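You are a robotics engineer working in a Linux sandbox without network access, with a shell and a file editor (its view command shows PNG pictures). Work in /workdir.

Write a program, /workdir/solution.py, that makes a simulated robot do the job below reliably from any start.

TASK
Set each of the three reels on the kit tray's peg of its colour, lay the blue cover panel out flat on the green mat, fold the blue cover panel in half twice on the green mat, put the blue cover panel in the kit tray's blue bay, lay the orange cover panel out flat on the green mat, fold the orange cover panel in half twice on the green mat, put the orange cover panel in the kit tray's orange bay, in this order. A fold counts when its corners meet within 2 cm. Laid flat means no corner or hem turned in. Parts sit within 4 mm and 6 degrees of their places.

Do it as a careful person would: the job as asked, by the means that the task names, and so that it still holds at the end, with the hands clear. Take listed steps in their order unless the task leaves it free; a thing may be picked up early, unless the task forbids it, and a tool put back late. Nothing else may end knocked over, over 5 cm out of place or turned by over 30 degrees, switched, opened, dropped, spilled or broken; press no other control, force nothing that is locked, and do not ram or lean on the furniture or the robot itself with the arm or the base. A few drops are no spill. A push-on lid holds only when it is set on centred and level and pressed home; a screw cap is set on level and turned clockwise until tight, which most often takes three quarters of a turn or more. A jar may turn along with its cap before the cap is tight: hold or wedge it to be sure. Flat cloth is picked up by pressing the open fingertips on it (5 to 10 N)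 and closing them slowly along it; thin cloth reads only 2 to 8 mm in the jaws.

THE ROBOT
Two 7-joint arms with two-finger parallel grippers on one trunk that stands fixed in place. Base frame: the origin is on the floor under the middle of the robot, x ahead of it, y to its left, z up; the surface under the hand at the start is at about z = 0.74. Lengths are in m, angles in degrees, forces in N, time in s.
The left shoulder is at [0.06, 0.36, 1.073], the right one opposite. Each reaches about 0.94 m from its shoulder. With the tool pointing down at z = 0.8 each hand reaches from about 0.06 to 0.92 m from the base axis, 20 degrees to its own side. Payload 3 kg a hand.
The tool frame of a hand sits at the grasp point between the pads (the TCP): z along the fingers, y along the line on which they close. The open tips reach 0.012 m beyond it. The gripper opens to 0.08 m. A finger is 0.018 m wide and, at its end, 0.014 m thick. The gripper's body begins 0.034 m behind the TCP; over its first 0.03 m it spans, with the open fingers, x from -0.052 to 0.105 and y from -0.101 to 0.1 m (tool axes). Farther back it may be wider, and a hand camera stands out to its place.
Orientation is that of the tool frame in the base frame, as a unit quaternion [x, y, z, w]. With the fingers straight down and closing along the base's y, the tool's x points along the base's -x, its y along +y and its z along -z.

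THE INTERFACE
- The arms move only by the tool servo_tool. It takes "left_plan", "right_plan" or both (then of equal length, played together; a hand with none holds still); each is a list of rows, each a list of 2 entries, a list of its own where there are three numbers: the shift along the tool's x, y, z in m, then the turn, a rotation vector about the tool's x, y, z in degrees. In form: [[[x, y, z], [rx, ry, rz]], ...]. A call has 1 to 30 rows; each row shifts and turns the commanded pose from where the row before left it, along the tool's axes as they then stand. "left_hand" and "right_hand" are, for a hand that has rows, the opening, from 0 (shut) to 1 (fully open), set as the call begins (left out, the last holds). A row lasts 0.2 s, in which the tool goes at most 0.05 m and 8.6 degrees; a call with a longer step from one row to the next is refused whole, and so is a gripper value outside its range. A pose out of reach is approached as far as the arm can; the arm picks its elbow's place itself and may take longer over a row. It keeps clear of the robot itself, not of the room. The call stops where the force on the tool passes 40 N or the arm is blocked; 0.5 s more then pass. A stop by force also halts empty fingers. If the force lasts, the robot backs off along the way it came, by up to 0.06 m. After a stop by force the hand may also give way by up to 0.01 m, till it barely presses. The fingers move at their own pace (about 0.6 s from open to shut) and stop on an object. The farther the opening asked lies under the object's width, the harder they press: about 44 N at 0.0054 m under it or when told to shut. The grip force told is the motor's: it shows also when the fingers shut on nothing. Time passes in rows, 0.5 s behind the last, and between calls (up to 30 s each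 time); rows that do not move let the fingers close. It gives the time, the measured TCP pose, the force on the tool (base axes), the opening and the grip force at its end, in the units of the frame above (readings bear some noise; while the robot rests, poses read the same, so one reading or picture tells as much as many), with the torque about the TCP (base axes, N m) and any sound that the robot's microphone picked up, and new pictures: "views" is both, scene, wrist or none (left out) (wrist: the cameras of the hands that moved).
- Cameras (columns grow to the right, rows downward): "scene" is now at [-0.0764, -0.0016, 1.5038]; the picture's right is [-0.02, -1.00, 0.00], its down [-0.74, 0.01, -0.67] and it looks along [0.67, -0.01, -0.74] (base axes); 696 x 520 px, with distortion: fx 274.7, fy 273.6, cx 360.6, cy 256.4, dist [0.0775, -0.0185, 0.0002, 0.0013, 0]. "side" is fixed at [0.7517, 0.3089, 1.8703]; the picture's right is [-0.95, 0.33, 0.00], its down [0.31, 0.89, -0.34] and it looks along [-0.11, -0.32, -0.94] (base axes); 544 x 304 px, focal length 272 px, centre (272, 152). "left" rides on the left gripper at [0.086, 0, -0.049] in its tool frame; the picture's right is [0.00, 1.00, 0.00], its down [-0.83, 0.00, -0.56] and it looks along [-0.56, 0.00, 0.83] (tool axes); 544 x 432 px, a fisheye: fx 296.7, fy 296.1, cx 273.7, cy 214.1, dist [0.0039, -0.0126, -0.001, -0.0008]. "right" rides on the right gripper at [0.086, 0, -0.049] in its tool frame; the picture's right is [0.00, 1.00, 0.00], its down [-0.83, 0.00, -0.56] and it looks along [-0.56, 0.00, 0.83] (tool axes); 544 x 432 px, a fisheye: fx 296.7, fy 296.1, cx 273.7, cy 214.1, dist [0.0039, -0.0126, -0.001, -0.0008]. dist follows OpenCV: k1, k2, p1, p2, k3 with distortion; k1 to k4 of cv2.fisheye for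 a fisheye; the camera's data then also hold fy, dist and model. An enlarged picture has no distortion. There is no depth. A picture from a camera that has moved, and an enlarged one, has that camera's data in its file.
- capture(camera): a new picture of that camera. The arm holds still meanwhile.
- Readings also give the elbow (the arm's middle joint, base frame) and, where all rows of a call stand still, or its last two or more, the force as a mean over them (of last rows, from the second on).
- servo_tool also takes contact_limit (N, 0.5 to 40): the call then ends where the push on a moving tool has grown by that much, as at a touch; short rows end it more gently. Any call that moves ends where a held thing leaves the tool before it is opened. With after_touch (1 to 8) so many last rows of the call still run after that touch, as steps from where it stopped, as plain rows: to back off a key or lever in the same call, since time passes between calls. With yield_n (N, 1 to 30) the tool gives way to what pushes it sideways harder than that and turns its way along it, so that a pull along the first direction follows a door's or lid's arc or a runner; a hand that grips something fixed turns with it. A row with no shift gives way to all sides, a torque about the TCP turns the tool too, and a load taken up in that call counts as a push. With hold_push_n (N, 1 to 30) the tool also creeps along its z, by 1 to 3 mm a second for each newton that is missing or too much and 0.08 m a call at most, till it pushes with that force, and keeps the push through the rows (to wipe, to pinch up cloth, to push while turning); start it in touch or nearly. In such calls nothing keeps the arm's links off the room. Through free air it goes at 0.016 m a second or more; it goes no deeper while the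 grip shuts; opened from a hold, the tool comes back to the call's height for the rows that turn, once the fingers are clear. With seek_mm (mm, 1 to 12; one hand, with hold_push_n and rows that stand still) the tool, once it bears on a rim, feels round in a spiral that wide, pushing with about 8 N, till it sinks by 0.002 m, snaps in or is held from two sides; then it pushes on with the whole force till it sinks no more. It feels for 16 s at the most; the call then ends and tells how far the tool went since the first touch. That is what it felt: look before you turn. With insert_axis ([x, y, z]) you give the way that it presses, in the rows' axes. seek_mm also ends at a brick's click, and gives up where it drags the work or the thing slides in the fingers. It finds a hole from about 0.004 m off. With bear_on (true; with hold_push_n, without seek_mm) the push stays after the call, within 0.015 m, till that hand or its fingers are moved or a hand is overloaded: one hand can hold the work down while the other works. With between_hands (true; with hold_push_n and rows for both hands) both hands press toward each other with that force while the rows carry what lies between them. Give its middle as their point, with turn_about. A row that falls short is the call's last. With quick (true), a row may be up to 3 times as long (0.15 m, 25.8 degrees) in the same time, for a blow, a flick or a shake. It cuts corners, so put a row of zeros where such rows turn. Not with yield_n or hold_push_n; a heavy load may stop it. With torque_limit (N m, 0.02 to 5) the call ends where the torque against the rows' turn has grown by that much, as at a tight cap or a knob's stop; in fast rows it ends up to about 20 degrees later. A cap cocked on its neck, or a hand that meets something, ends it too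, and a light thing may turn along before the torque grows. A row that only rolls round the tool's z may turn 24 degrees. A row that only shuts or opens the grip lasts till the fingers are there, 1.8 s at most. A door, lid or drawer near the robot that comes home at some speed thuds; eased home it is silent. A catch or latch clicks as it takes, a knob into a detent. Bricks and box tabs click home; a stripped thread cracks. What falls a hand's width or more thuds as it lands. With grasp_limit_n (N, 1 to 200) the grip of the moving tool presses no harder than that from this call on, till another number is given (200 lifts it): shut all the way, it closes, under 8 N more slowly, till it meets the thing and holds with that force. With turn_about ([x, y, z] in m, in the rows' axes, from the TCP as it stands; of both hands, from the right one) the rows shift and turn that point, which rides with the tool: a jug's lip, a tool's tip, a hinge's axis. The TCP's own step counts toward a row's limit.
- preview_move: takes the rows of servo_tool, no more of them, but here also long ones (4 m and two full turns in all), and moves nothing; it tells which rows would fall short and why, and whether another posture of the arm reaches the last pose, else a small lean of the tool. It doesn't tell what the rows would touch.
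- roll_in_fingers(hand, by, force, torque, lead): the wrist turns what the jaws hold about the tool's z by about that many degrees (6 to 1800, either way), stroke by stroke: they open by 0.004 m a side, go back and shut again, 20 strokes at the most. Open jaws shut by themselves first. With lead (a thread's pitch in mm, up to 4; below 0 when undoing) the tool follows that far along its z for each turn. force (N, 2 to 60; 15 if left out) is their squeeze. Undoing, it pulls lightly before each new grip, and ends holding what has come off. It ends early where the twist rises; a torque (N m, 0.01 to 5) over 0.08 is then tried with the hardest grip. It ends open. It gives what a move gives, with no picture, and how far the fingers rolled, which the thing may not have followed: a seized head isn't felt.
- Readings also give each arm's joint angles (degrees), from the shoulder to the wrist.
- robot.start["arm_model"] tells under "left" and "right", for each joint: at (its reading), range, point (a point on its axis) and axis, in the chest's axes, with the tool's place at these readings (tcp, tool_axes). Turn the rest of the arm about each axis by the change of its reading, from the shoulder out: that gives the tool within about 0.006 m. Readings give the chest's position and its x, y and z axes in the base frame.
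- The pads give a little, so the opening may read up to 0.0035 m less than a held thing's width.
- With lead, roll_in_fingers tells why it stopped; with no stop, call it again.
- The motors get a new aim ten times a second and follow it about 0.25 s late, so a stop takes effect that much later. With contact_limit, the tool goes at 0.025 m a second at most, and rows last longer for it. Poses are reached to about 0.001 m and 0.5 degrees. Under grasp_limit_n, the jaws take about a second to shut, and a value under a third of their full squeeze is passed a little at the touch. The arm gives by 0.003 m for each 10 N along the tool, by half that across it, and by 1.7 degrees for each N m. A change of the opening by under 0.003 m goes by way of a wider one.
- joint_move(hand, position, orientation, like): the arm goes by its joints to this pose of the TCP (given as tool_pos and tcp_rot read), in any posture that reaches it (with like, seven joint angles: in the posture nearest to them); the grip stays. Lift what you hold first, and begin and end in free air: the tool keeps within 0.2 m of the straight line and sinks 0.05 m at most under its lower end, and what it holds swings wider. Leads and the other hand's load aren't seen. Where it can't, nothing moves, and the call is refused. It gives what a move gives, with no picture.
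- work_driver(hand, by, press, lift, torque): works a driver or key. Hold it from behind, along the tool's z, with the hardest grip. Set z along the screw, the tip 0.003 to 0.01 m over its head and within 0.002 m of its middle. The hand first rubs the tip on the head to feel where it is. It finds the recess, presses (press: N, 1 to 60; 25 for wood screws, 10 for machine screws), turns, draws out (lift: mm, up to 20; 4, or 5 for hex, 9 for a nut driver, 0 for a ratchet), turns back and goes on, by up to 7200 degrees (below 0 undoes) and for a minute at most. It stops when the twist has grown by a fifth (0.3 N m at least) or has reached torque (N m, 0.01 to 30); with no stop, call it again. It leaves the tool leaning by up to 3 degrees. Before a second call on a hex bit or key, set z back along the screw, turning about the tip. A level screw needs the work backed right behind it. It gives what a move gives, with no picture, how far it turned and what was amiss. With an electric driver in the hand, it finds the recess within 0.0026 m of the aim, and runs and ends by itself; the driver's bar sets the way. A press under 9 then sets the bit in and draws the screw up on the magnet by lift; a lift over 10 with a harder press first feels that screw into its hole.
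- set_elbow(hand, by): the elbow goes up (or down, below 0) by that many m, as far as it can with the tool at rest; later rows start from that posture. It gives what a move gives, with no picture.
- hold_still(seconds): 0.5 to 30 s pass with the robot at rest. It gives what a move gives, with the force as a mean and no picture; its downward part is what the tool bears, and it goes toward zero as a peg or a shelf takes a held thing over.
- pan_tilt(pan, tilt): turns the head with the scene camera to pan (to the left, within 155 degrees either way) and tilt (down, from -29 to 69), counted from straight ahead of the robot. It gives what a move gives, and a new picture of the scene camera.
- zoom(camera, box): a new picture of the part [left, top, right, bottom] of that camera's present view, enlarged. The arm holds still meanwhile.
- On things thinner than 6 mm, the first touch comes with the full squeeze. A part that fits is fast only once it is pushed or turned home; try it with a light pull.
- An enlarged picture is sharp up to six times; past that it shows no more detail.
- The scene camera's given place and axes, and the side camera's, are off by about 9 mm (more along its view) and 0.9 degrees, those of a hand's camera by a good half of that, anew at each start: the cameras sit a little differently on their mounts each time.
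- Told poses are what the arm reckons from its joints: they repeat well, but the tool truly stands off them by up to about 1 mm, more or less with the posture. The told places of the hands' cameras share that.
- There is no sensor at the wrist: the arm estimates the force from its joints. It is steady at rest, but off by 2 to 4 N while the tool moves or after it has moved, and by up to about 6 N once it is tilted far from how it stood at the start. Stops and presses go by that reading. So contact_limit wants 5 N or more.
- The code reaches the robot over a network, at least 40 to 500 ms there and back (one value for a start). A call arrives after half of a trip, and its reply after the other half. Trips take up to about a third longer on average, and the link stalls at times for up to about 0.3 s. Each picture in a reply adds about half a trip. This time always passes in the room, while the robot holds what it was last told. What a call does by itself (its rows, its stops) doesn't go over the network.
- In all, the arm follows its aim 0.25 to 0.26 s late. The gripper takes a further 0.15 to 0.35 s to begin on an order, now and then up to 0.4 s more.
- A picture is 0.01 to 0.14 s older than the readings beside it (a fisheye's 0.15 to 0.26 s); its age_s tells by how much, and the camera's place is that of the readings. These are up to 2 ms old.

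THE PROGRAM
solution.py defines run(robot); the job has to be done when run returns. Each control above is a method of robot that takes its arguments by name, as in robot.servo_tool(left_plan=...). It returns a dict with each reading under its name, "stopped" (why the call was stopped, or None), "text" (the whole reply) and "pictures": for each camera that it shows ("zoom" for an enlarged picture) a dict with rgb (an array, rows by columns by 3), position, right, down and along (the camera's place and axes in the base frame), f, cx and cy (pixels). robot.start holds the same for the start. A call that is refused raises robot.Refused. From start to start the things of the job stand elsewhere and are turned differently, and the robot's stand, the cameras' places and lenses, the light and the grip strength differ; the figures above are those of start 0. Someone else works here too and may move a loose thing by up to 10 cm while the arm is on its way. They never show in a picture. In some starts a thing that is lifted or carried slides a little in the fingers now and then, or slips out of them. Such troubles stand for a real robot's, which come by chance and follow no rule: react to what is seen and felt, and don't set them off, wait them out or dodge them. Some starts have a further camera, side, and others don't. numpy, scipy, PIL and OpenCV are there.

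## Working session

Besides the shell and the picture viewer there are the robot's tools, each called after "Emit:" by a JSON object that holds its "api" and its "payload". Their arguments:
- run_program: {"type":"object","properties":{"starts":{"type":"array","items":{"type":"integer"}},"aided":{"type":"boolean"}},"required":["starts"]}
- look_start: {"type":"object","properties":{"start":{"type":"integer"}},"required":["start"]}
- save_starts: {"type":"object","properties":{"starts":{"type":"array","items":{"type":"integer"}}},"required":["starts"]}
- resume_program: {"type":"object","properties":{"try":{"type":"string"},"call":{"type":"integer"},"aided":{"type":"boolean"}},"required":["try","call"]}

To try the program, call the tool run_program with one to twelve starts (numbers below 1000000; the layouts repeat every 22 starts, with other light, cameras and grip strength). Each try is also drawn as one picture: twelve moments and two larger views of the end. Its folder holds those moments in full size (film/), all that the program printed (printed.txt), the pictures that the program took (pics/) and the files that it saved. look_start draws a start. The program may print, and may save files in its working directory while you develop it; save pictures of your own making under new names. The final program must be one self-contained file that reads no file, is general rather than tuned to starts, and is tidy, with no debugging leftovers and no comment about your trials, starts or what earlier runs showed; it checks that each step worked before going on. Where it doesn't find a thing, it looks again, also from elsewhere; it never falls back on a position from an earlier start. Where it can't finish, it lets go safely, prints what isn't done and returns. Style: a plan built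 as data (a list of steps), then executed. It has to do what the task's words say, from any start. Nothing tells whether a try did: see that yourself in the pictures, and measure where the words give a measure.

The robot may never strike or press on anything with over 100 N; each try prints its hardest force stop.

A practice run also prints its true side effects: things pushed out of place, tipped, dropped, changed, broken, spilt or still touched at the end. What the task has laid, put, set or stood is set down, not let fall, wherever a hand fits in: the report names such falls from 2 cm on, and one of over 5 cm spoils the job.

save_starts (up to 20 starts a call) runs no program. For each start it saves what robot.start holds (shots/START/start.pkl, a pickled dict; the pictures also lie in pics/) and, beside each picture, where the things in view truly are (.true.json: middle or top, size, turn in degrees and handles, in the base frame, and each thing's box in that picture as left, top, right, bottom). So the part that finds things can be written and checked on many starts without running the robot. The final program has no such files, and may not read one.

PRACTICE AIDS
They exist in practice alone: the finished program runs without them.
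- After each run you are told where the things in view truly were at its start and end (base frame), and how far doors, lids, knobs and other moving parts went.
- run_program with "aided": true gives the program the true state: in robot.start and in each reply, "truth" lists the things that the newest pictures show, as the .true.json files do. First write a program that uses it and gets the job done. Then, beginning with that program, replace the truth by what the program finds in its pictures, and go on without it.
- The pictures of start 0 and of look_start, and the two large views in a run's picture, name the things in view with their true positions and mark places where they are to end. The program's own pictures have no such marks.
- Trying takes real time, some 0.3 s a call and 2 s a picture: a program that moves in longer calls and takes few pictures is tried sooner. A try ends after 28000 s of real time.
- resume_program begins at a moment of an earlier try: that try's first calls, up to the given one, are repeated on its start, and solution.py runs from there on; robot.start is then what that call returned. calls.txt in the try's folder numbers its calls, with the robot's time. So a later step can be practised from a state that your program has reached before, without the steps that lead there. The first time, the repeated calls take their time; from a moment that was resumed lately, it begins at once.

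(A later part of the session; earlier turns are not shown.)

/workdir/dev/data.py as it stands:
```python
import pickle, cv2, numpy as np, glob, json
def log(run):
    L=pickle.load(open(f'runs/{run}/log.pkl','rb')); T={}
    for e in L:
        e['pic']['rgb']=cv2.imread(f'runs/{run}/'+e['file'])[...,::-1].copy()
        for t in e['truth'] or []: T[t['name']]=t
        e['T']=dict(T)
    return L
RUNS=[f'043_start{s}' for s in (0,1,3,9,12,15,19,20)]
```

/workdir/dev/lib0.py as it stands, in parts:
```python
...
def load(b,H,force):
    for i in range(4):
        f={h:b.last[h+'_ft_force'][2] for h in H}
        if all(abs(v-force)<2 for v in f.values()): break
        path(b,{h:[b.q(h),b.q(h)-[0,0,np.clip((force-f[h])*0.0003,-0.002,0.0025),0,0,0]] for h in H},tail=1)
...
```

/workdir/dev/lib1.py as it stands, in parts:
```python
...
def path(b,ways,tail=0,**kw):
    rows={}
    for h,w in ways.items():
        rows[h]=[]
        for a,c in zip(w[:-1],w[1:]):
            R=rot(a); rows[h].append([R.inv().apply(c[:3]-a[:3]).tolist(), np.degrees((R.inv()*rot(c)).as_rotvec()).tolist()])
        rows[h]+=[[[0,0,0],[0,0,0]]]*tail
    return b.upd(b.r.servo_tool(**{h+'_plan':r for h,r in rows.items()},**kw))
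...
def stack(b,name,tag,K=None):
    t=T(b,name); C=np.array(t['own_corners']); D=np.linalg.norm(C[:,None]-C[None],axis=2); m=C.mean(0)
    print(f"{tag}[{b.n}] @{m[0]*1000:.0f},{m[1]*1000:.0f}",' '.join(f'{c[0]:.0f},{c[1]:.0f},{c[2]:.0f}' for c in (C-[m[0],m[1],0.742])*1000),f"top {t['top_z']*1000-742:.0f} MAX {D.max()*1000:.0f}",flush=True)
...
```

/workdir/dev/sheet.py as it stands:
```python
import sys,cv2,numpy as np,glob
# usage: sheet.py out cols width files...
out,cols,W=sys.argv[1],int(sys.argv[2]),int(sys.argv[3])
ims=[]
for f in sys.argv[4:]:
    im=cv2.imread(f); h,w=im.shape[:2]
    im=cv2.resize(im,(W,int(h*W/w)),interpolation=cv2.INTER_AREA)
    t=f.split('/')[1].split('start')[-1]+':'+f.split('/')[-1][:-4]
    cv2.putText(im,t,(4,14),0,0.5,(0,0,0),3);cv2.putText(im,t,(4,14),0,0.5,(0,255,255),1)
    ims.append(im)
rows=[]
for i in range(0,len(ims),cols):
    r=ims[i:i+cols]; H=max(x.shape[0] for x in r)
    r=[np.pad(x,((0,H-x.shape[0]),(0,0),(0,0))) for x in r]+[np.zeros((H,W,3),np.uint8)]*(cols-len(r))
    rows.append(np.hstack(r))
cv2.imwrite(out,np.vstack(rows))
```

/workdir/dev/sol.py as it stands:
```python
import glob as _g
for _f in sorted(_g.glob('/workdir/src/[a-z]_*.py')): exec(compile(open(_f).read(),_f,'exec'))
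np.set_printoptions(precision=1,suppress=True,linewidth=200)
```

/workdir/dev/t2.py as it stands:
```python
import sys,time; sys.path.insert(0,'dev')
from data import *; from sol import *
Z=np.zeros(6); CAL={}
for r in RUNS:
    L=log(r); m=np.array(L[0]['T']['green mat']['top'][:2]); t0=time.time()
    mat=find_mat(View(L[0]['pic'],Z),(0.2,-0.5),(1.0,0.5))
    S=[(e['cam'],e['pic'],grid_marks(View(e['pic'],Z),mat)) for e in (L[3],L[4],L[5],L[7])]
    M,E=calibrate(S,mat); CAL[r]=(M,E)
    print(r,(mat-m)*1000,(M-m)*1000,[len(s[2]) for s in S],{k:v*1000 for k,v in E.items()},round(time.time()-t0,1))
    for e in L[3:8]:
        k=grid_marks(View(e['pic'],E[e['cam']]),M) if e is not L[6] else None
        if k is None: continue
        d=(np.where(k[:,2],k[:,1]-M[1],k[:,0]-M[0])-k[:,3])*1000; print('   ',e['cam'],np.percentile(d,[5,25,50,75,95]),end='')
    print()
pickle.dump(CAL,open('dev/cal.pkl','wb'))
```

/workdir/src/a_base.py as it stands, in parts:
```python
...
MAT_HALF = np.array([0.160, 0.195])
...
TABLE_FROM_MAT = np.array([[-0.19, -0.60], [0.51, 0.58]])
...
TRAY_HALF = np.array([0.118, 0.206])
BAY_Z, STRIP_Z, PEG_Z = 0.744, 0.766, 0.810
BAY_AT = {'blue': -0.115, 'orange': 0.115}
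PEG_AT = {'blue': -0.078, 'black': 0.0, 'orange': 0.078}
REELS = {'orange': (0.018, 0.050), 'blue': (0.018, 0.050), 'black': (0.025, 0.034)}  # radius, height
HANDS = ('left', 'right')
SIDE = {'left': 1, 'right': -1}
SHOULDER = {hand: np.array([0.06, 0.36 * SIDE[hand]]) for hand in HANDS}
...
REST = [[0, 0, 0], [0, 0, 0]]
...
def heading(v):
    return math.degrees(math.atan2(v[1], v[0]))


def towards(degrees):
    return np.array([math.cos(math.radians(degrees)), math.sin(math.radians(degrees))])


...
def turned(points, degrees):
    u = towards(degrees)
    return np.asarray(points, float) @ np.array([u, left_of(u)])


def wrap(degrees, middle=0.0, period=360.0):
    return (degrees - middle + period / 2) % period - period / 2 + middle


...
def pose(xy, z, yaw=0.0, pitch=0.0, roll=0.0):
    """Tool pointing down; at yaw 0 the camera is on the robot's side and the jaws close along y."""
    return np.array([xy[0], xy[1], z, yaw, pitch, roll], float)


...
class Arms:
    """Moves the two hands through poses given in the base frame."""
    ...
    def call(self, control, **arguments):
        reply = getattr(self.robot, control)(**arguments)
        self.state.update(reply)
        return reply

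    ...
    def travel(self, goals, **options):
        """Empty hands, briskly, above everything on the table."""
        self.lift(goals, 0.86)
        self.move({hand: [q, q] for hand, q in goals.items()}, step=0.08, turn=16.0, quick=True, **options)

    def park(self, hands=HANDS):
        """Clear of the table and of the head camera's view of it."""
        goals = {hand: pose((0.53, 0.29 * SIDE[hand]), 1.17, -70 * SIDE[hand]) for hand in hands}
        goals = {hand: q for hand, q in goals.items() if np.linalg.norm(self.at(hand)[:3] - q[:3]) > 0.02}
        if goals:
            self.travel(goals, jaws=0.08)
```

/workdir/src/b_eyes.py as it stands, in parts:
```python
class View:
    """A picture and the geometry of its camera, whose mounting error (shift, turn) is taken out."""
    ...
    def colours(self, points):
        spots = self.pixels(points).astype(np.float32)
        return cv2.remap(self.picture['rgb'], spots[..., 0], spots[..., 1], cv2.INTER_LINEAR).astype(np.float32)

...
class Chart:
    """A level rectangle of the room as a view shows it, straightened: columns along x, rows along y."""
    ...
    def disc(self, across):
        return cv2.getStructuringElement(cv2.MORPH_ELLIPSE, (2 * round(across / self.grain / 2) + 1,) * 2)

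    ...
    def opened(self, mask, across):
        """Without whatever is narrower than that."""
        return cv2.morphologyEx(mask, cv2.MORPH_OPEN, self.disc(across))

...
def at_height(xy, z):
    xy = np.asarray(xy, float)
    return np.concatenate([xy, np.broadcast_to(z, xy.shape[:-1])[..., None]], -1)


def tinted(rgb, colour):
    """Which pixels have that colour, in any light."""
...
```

View /workdir/dev/s.png

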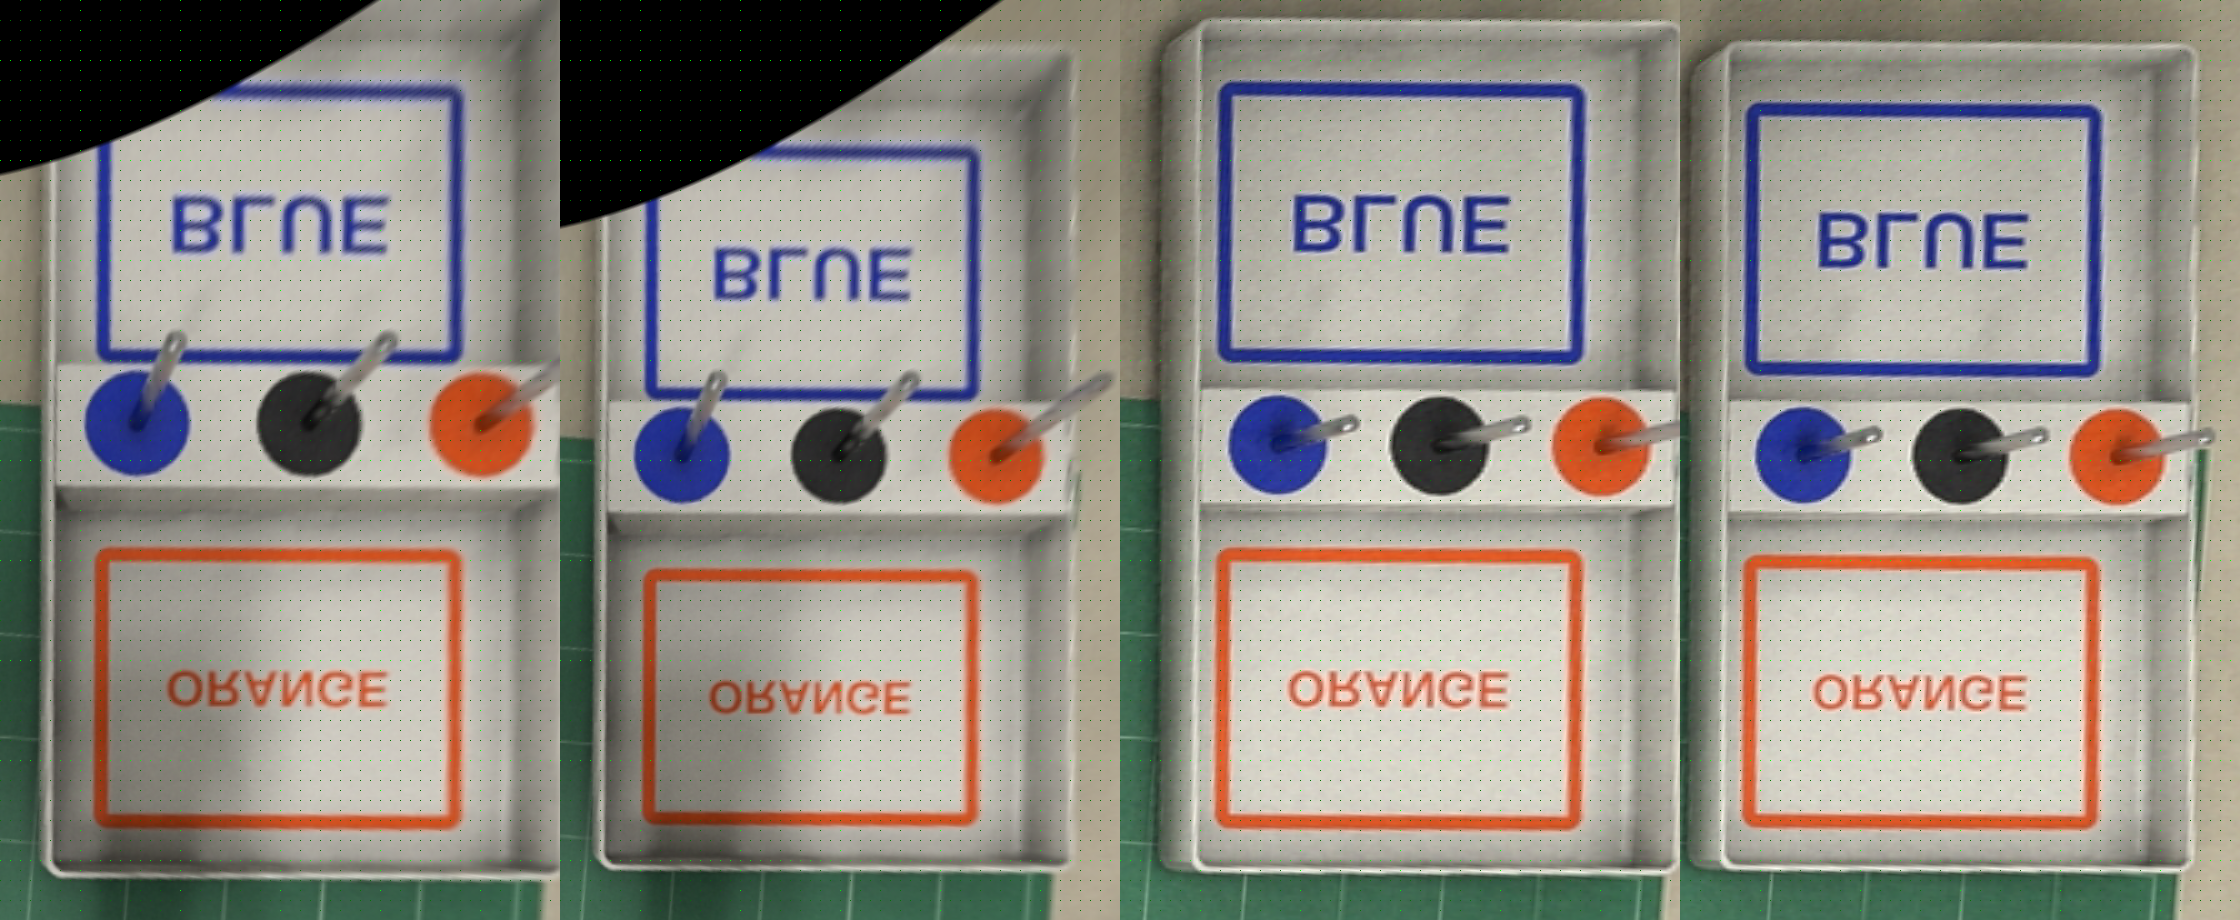

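```bash
cd /workdir && rm -f dev/s.png && python3 dev/sheet.py dev/s.png 4 440 runs/043_start3/my_0{08,09,10,11,14,19,20,21}_*.png runs/043_start12/my_*_{peg_orange,on_blue,on_orange,reels_on}.png
```

```text
(no output)
```

View /workdir/dev/s.png

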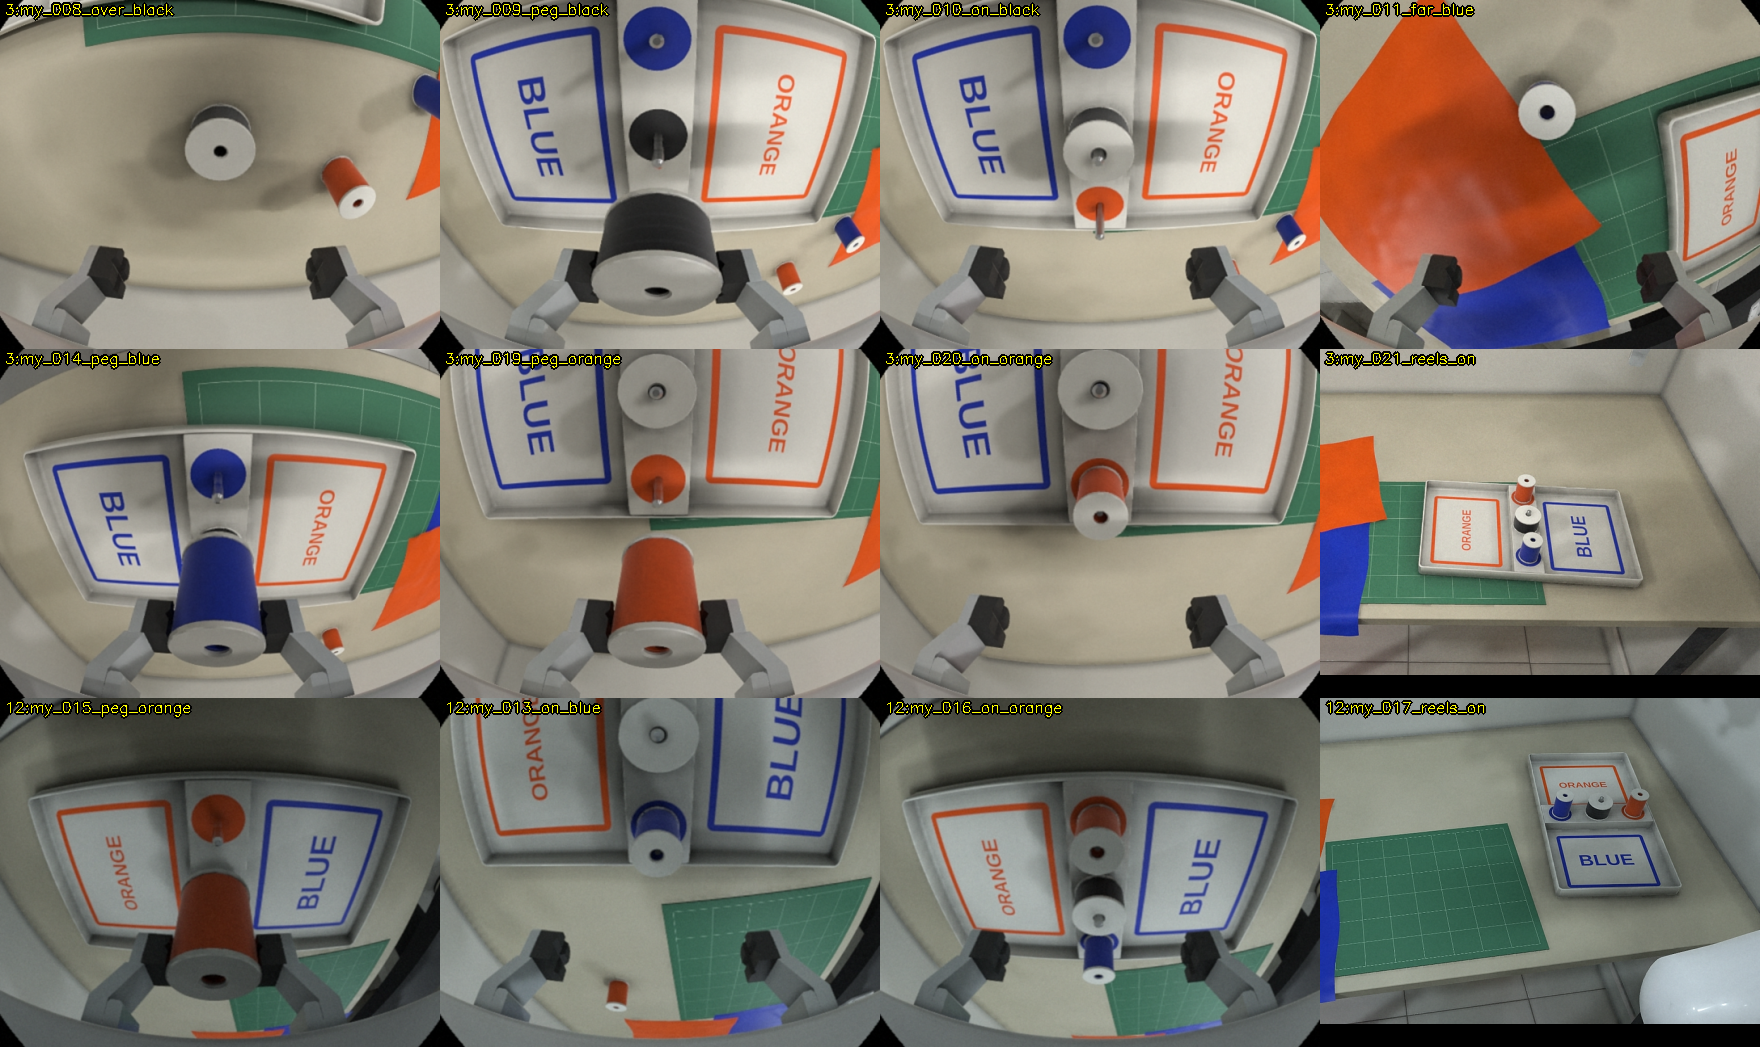

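```bash
cd /workdir && python3 - <<'EOF'
s=open('/workdir/src/a_base.py').read()
s=s.replace("BAY_AT = {'blue': -0.115, 'orange': 0.115}","BAY_AT = {'blue': -0.1155, 'orange': 0.1155}\nBAY_MARK_HALF = np.array([0.088, 0.0665])")
s=s.replace("{'blue': -0.078, 'black': 0.0, 'orange': 0.078}","{'blue': -0.0785, 'black': 0.0, 'orange': 0.0785}")
open('/workdir/src/a_base.py','w').write(s)
EOF
cat > src/c_find.py <<'EOF'


class Tray:
    """The tray's pose. Its x runs along the pegs, its y from the blue bay to the orange one."""

    def __init__(self, middle, yaw):
        self.middle, self.yaw = np.asarray(middle, float), yaw

    def place(self, points):
        return self.middle + turned(points, self.yaw)

    def local(self, xy):
        return turned(np.asarray(xy) - self.middle, -self.yaw)

    def peg(self, colour):
        return self.place((PEG_AT[colour], 0))

    def corners(self):
        return self.place(TRAY_HALF * SQUARE)

    def gap(self, xy):
        """How far outside the tray's walls a point is."""
        return (np.abs(self.local(xy)) - TRAY_HALF).max(-1)


def bay_marks(view, low, high, rise, grain):
    """The thin blue and orange lines that a view shows, as masks of a chart of the bays' floor."""
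    chart = Chart(view, low, high, BAY_Z + rise, grain)
    masks = {colour: chart.mask(colour) for colour in BAY_AT}
    return chart, {colour: mask & ~cv2.dilate(chart.opened(mask, 0.016), chart.disc(0.008)) for colour, mask in masks.items()}


def search_tray(view, low, high):
    """A rough pose: where the two coloured frames on the bays' floor match best."""
    chart, masks = bay_marks(view, low, high, 0, 0.002)
    masks = {colour: cv2.resize(mask.astype(np.float32), None, fx=1 / 3, fy=1 / 3, interpolation=cv2.INTER_AREA)
             for colour, mask in masks.items()}
    best = (-1, None)
    for yaw in range(0, 360, 3):
        match = 0
        for colour, mask in masks.items():
            frame = np.zeros((81, 81), np.float32)
            corners = turned(BAY_MARK_HALF * SQUARE + (0, BAY_AT[colour]), yaw) / 0.006 + 40
            cv2.polylines(frame, [np.int32(np.round(corners))], True, 1)
            match = match + np.sqrt(np.abs(cv2.filter2D(mask, -1, cv2.blur(frame, (2, 2)), borderType=cv2.BORDER_CONSTANT)))
        _, most, _, spot = cv2.minMaxLoc(match)
        if most > best[0]:
            best = most, Tray(chart.low + 0.006 * np.array(spot), yaw)
    return best[1]


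def fit_tray(view, near, rise):
    """The exact pose close to a rough one, or None if the frames are not there."""
    chart, masks = bay_marks(view, near.middle - 0.24, near.middle + 0.24, rise, 0.001)
    xy = np.concatenate([chart.xy[mask > 0][::5] for mask in masks.values()])
    bays = np.concatenate([np.tile((0, BAY_AT[colour]), (len(chart.xy[mask > 0][::5]), 1)) for colour, mask in masks.items()])
    beyond = lambda guess: np.abs(Tray(guess[:2], guess[2]).local(xy) - bays) - BAY_MARK_HALF
    guess = np.array([*near.middle, near.yaw])
    for band in (0.02, 0.008, 0.005):
        close = np.abs(beyond(guess).max(1)) < band
        sides = beyond(guess)[close].argmax(1)
        if min(np.sum(sides == 0), np.sum(sides == 1)) < 120:
            return None
        guess = least_squares(lambda g: beyond(g)[close].max(1), guess, loss='soft_l1', f_scale=0.003, x_scale=[1, 1, 400]).x
    off = np.abs(beyond(guess).max(1))
    return Tray(guess[:2], guess[2]) if np.sum(off < 0.005) > 0.85 * np.sum(off < 0.015) else None


def ring(radius, count=12):
    return radius * np.array([towards(360 * i / count) for i in range(count)])


def reel_shows(view, colour, xy, foot):
    """Whether an upright reel's white top and, unless seen from right above, its coloured side are at that place."""
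    radius, height = REELS[colour]
    top = view.colours(at_height(xy + np.stack([ring(0.010), ring(radius - 0.005)]), foot + height))
    white = top.min(-1)
    if white.min() < 0.55 * np.percentile(top.max(-1), 75) or white.min() < 45:
        return False
    sight = view.place - (*xy, foot + height)
    if np.hypot(*sight[:2]) < 0.35 * sight[2]:
        return True
    facing = xy + np.array([0.92 * radius * towards(heading(sight) + a) for a in (-25, 0, 25)])
    side = view.colours(np.stack([at_height(facing, foot + share * height) for share in (0.3, 0.45, 0.6)]))
    return tinted(side, colour).mean() > 0.65


def find_reel(view, colour, low, high, foot):
    """The middle of an upright reel, by the dark bore in its white top, or None."""
    chart = Chart(view, np.asarray(low) - 0.02, np.asarray(high) + 0.02, foot + REELS[colour][1], 0.001)
    white = cv2.GaussianBlur(chart.rgb.min(-1), (0, 0), 1.5)
    around = np.min([np.roll(white, np.int32(np.round(step)), (0, 1)) for step in ring(11)], 0)
    depth = ((around - white) / (around + 20))[20:-20, 20:-20]
    peaks = np.argwhere((depth > 0.2) & (depth == cv2.dilate(depth, chart.disc(0.02))))
    for row, column in sorted(peaks + 20, key=lambda p: -depth[p[0] - 20, p[1] - 20]):
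        patch = np.s_[row - 9:row + 10, column - 9:column + 10]
        dark = np.clip(0.7 * around[row, column] + 0.3 * white[row, column] - white[patch], 0, None) * chart.disc(0.018)
        xy = np.average(chart.xy[patch].reshape(-1, 2), 0, np.minimum(dark, 0.5 * dark.max()).ravel())
        if reel_shows(view, colour, xy, foot):
            return xy
    return None
EOF
python3 - <<'EOF'
s=open('/workdir/src/a_base.py').read()
s=s.replace("HANDS = (","SQUARE = np.array([[-1, -1], [1, -1], [1, 1], [-1, 1]])  # near right, far right, far left, near left\nHANDS = (",1)
open('/workdir/src/a_base.py','w').write(s)
EOF
cat > dev/t3.py <<'EOF'
import sys,time; sys.path.insert(0,'dev')
from data import *; from sol import *
CAL=pickle.load(open('dev/cal.pkl','rb'))
NAME={'orange':'orange thread reel','blue':'blue thread reel','black':'elastic reel'}
for r in RUNS:
    L=log(r); M,E=CAL[r]; V=lambda e:View(e['pic'],E[e['cam']]); lo,hi=M+TABLE_FROM_MAT
    fl=lambda p:0.002*np.all(np.abs(np.array(p[:2])-M)<MAT_HALF)
    t0=time.time(); tr=search_tray(V(L[1]),lo,hi); t=L[1]['T']['kit tray']
    D=lambda tr,t: None if tr is None else np.r_[(tr.middle-t['centre'][:2])*1000,wrap(tr.yaw-t['yaw'])]
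    print(r,'search',D(tr,t),round(time.time()-t0,1),end=' ')
    for e in L:
        if e['tag'][:3] in('all','rig','peg','on_','ree'):
            print(e['tag'][:3],D(fit_tray(V(e),tr,fl(tr.middle)),e['T']['kit tray']),end=' ')
    print('\n    ',end='')
    for e in L:
        for c in REELS:
            p=np.array(e['T'][NAME[c]]['centre']); foot=p[2]-REELS[c][1]/2
            if e['tag'] in('all','rightpart'): x=find_reel(V(e),c,lo,hi,0.741)
            elif e['tag'] in('over_'+c,'far_'+c,'on_'+c,'reels_on'): x=find_reel(V(e),c,p[:2]-0.03,p[:2]+0.03,foot)
            else: continue
            print(e['tag'][:2]+c[2],(reel_shows(V(e),c,p[:2],foot) if x is None else (x-p[:2])*1000),end=' ')
    print()
EOF
python3 dev/t3.py | sed 's/\[ */[/g; s/  */ /g'
```

```text
043_start0 search [-4.4 -5.9 0. ] 0.6 all [2.1 -3.7 -0. ] rig [1.8 -3.8 0. ] peg [0.2 -0.5 -0.1] on_ [0.4 -0.8 -0.1] peg [0.1 0.6 -0.1] on_ [-0.1 0.4 -0.1] 
 ala [2. -0.2] alu [1.3 -0.5] ala [1.5 0.3] ria [1.8 -0.3] riu [0.8 -0.6] ria [0.9 -0. ] ova [0.9 -0.2] ona [-0.4 -0.3] fau [-0.5 -0.2] ovu [0.9 -0.7] onu [-0.2 0.9] faa [0.1 -0.6] 
043_start1 search [-3.8 -7.8 1. ] 0.5 all [3.7 -1.7 0.3] rig [3.5 -1.8 0.3] peg [1.3 -0.2 0.3] on_ [-0.3 1.7 0.1] peg [-0.1 -0. 0. ] on_ [1.8 1.3 0.3] peg [-0.1 0.1 0.1] on_ [-0.8 0.8 0.2] ree [3.6 -1.8 0.5] 
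 ala [2.6 2.8] alu [2.6 1.6] ala [1.6 1.7] ria [2. 2.4] riu [2. 1.4] ria [0.8 1.5] ova [0.6 0.7] ona [0.3 -1. ] ova [0.5 1.8] ona [2.5 -1.8] ovu [1.4 0.4] onu [0.1 0.3] rea [1.8 -1.2] reu [3. -0.4] rea [2.1 -1.4] 
043_start3 search [-2.6 -6.5 1. ] 0.4 all [-0.1 -1.9 0.3] rig [-0.2 -2.1 0.3] peg [-0.6 -0.4 0.3] on_ [-0.2 -1.2 0.2] peg [0.3 -1.1 0.2] on_ [0.4 -1. 0.2] peg [-0.4 -1.2 0.2] on_ [-0.1 -0.7 0.2] ree [0.3 -2.9 0.3] 
 ala [-0.7 -0.1] alu [-0.5 -0.3] ala [-1.1 -0.5] ria [-1.1 -0.4] riu [-0.7 -0.5] ria [-1.4 -0.7] ova [-1.3 -0.3] ona [-1.8 -0.7] fau [0. 0.2] ovu [-0.9 -0.1] onu [-1. -0.3] faa [-1.1 -0.9] ova [-1. -0.4] ona [0.3 -0.3] rea [0.4 -1.9] reu [-1. -1.9] rea [2.1 -3.6] 
043_start9 search [-3.9 -3.9 0. ] 0.6 all [3.6 -1.5 -0.3] rig [3.4 -1.9 -0.3] peg [0.8 1.2 -0.4] on_ [0.8 1. -0.3] peg [1. 1.5 -0.2] on_ [0.9 1.1 -0.4] peg [1.2 2.2 -0.4] on_ [1.8 1.8 -0.4] ree [3.5 -2.1 -0.5] 
 ala [1.4 2. ] alu [2.5 1.4] ala [1.8 1.7] ria [1.1 1.6] riu [2.2 1.1] ria [1.2 1.3] ovu [0.3 0.8] onu [0.7 -0.1] faa [0.7 1. ] ova [0.6 0.5] ona [0.4 -0.1] faa [0.4 -1.7] ova [0.5 1.2] ona [1.2 0.6] rea [2.4 -2.1] reu [2.2 -1. ] rea False 
043_start12 search [-3.2 -7.9 1. ] 0.6 all [1. -5. 0.1] rig [0.5 -5.1 0.1] peg [-0.4 -1.7 0.1] on_ [-1.7 -1.5 0.1] peg [-0.8 -0.8 0.3] on_ [-1.8 -2. 0. ] peg [-0.9 -1. 0.1] on_ [-1.3 -1.3 0.1] ree [0.6 -4.8 0.2] 
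 ala [-0.3 -1. ] alu [2. -1.6] ala [0.6 -2.1] ria [-0.6 -1.3] riu [1.3 -1.8] ria [-0. -2.] ova [-1.2 -0.8] ona [-1.5 -2.9] ovu [0.3 -1.5] onu [-1.6 -2.1] ova [-1.4 -1.1] ona [-0.6 -1.8] rea [1.3 -4.5] reu [0.4 -3.6] rea [1.6 -5.1] 
043_start15 search [-3.9 -6.5 -1. ] 0.6 all [2.5 -1.7 0.1] rig [2.4 -1.9 0.1] peg [0.6 1. 0.2] on_ [0.7 0.9 0.3] peg [1.2 0.4 0.2] on_ [0.7 0.6 0.3] peg [2.3 0.8 0.1] on_ [2.1 0.8 0. ] ree [2.3 -1.8 0.1] 
 ala [0.7 0.9] alu [0.2 -0.7] ala [0.8 -0.6] ria [0.2 0.7] riu [-0.4 -1. ] ria [0.5 -0.6] ovu [-0.7 0.8] onu [0.2 1. ] ova [-0. 0.6] ona [-1.1 1.3] faa [-0.1 0.6] ova [-0.7 0.1] ona [0.2 0.9] rea [0.5 -1. ] reu [1.1 -1. ] rea [1.6 -1.6] 
043_start19 search [-2.4 -4.7 -1. ] 0.7 all [3.3 -2.8 -0.5] rig [2.9 -3. -0.6] peg [0.8 -2. -0.4] on_ [1.2 -0.2 0.1] peg [-0.4 -0.9 0.2] on_ [-0.7 -1. 0. ] peg [1.3 -1.9 0.3] on_ [0. -1.1 -0. ] ree [2.5 -3.4 0. ] 
 ala [1.1 -0. ] alu [1.3 0.2] ala [1.5 0.2] ria [0.4 -0.3] riu [0.4 0. ] ria [0.9 0. ] ova [-0.1 -1.5] ona [0.3 -2.4] ova [2. -1.4] ona [-0.4 -1.6] fau [0.2 -2.6] ovu [0.4 -0.4] onu [-1. -1.6] rea [2. -2.6] reu [0.6 -3. ] rea [3.6 -4. ] 
043_start20 search [-1.4 -10.6 0. ] 0.7 all [2.3 -3.4 -0. ] rig [1.9 -3.6 -0. ] peg [0.4 -0.5 -0.1] on_ [-0.6 -0.5 -0.1] 
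 ala [1.4 0.2] alu [1.8 1.6] ala [2.7 -0.2] ria [0.7 -0.2] riu [1. 1.] ria [2. -0.6] ova [-0. -0.9] ona [0.5 -1.8] faa [0.9 1.2] 
```

```bash
cd /workdir
cat > dev/d2.py <<'EOF'
def run(robot):
    a=Arms(robot); print(robot.start['arm_model']['right'] if 0 else [j['range'] for j in robot.start['arm_model']['right']['joints']] if 'joints' in robot.start['arm_model']['right'] else robot.start['arm_model']['right'])
    a.park()
    for xy,z in (((0.47,0.09),0.88),((0.62,0.04),0.88),((0.47,-0.11),0.88),((0.35,-0.43),0.88),((0.45,-0.33),0.88),((0.54,-0.22),0.88),((0.80,-0.35),0.86)):
        a.travel({'right':pose(xy,z,60)}); r=a.call('servo_tool',right_plan=[REST])
        ok=[]
        for sg in (1,-1):
            p=robot.preview_move(right_plan=[[[0,0,0],[0,0,sg*10]]]*24); ok.append([l[:150] for l in p['text'].split('\n') if 'row' in l][:1])
        print(xy,round(heading(np.array(xy)-SHOULDER['right'])),r['right_joint angles'],[l for l in r['text'].split('\n') if 'allow' in l],ok)
    print(r.keys())
EOF
cat src/a_base.py dev/d2.py > solution.py
```

```text
(no output)
```

Emit:
{"api": "run_program", "payload": {"starts": [18], "aided": true}}

```text
start 18: the program ran to its end; ended at 20 s after 29 calls; force stops 0; side effects: none; picture: runs/044_start18/film.png
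truly, at the start (base frame, m): kit tray middle [0.573, -0.461, 0.775], turned 93.0 degrees; orange thread reel middle [0.721, -0.237, 0.765], turned -95.0 degrees; blue thread reel middle [0.789, -0.08, 0.765], turned 156.0 degrees; elastic reel middle [0.707, -0.064, 0.757], turned -94.0 degrees; blue cover panel middle [0.401, 0.231, 0.738], its own corners [[0.272, 0.398, 0.693], [0.281, 0.058, 0.713], [0.547, 0.068, 0.742], [0.524, 0.409, 0.741]], 98% lying open; green mat top [0.49, -0.085, 0.742], turned -90.0 degrees; kit tray's blue bay top [0.688, -0.454, 0.744], turned 93.0 degrees; orange cover panel middle [0.664, 0.266, 0.741], its own corners [[0.789, 0.074, 0.74], [0.827, 0.413, 0.74], [0.548, 0.452, 0.741], [0.51, 0.113, 0.743]], 100% lying open; kit tray's orange bay top [0.458, -0.467, 0.744], turned 93.0 degrees
truly, at the end (base frame, m): kit tray middle [0.573, -0.461, 0.775], turned 93.0 degrees; orange thread reel middle [0.721, -0.237, 0.765], turned -95.0 degrees; blue thread reel middle [0.789, -0.08, 0.765], turned 156.0 degrees; elastic reel middle [0.707, -0.064, 0.757], turned -94.0 degrees; blue cover panel middle [0.401, 0.231, 0.738], its own corners [[0.272, 0.398, 0.693], [0.281, 0.058, 0.713], [0.547, 0.068, 0.742], [0.524, 0.409, 0.741]], 98% lying open; green mat top [0.49, -0.085, 0.742], turned -90.0 degrees; kit tray's blue bay top [0.688, -0.454, 0.744], turned 93.0 degrees; orange cover panel middle [0.664, 0.266, 0.741], its own corners [[0.789, 0.074, 0.74], [0.827, 0.413, 0.74], [0.548, 0.452, 0.741], [0.51, 0.113, 0.743]], 100% lying open; kit tray's orange bay top [0.458, -0.467, 0.744], turned 93.0 degrees
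turn about the tool's z of: [150.0, -220.0]"] [['right hand would fall short: row 21, 22, 23, 24 (row 21: joint 2, 7 at its end (1 is at the shoulder); short by 0.001 m and 13.0 degrees; another post'], ['right hand would fall short: row 24 (row 24: joint 2, 7 at its end (1 is at the shoulder); short by 0.001 m and 10.0 degrees; another posture of the a']]
(0.35, -0.43) -14 [5.4, -21.2, -25.2, 173.8, -19.9, 26.9, -60.4] ["right joints allow a turn about the tool's z of: [180.0, -170.0]"] [['every row is in reach'], ["right hand would fall short: row 18, 19, 20, 21, 22, 23, 24 (row 18: the arm would meet the robot's body; short by 0.0 m and 5.0 degrees; another post"]]
(0.45, -0.33) 4 [22.3, -4.5, -18.4, 158.0, -3.2, 26.3, -53.0] ["right joints allow a turn about the tool's z of: [170.0, -160.0]"] [['right hand would fall short: row 23, 24 (row 23: joint 2, 7 at its end (1 is at the shoulder); short by 0.001 m and 3.0 degrees; another posture of th'], ['right hand would fall short: row 21, 22, 23, 24 (row 21: joint 7 at its end (1 is at the shoulder); short by 0.0 m and 4.0 degrees; another posture of']]
(0.54, -0.22) 16 [28.1, 10.6, -11.5, 137.5, 4.1, 32.2, -47.0] ["right joints allow a turn about the tool's z of: [200.0, -170.0]"] [['right hand would fall short: row 22, 23, 24 (row 22: joint 2, 7 at its end (1 is at the shoulder); short by 0.002 m and 8.0 degrees; another posture o'], ['right hand would fall short: row 22, 23, 24 (row 22: joint 7 at its end (1 is at the shoulder); short by 0.0 m and 7.0 degrees; another posture of the']]
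(0.8, -0.35) 1 [9.4, 48.9, -11.8, 77.1, 10.9, 55.0, -64.6] ["right joints allow a turn about the tool's z of: [200.0, -160.0]"] [['right hand would fall short: row 21, 22, 23, 24 (row 21: joint 7 at its end (1 is at the shoulder); short by 0.0 m and 3.0 degrees; another posture of'], ['right hand would fall short: row 19, 20, 21, 22, 23, 24 (row 19: joint 7 at its end (1 is at the shoulder); short by 0.0 m and 12.0 degrees; another p']]
dict_keys(['stopped', 'text', 'time_s', 'left_tool_pos', 'left_tcp_rot', 'left_ft_force', 'left_mean force', 'left_moment', 'left_gripper_width', 'left_grasp_force', 'left_joint angles', 'left_elbow', 'right_tool_pos', 'right_tcp_rot', 'right_ft_force', 'right_mean force', 'right_moment', 'right_gripper_width', 'right_grasp_force', 'right_joint angles', 'right_elbow', "right joints allow a turn about the tool's z of", 'chest position', 'chest axes', 'head pan, tilt', 'truth', 'pictures'])
```

```bash
cd /workdir && cut -c1-330 runs/044_start18/printed.txt | head -5 | sed 's/would fall short//g'
```

```text
{'at': [4.5, 0.6, 1.06, 120.96, -0.02, 58.43, 5.57], 'range': [[-164.0, 164.0], [-99.0, 99.0], [-164.0, 164.0], [6.0, 174.0], [-164.0, 164.0], [-33.0, 179.0], [-209.0, 119.0]], 'point': [[0.06, -0.36, 0.0], [0.06, -0.36, 0.0], [0.0633, -0.3597, 0.316], [0.1454, -0.3517, 0.3151], [0.514, -0.3158, 0.1844], [0.514, -0.3158, 0.1844]
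(0.47, 0.09) 48 [31.2, 26.2, 17.0, 114.0, -11.4, 41.4, -4.6] ["right joints allow a turn about the tool's z of: [160.0, -230.0]"] [['right hand : row 18, 19, 20, 21, 22, 23, 24 (row 18: joint 7 at its end (1 is at the shoulder); short by 0.001 m and 7.0 degrees; anot'], ['every row is in reach']]
(0.62, 0.04) 36 [23.8, 37.9, 13.8, 93.7, -11.2, 49.7, -17.6] ["right joints allow a turn about the tool's z of: [170.0, -210.0]"] [['right hand : row 19, 20, 21, 22, 23, 24 (row 19: joint 7 at its end (1 is at the shoulder); short by 0.0 m and 12.0 degrees; another p'], ['right hand : row 23, 24 (
(0.47, -0.11) 31 [13.9, 8.3, 16.9, 141.3, -4.5, 30.9, -25.8] ["right joints allow a turn about the tool's z of: [150.0, -220.0]"] [['right hand : row 21, 22, 23, 24 (row 21: joint 2, 7 at its end (1 is at the shoulder); short by 0.001 m and 13.0 degrees; another post'], ['right hand : row 24 (row 
(0.35, -0.43) -14 [5.4, -21.2, -25.2, 173.8, -19.9, 26.9, -60.4] ["right joints allow a turn about the tool's z of: [180.0, -170.0]"] [['every row is in reach'], ["right hand : row 18, 19, 20, 21, 22, 23, 24 (row 18: the arm would meet the robot's body; short by 0.0 m and 5.0 degrees; another post"]]
```

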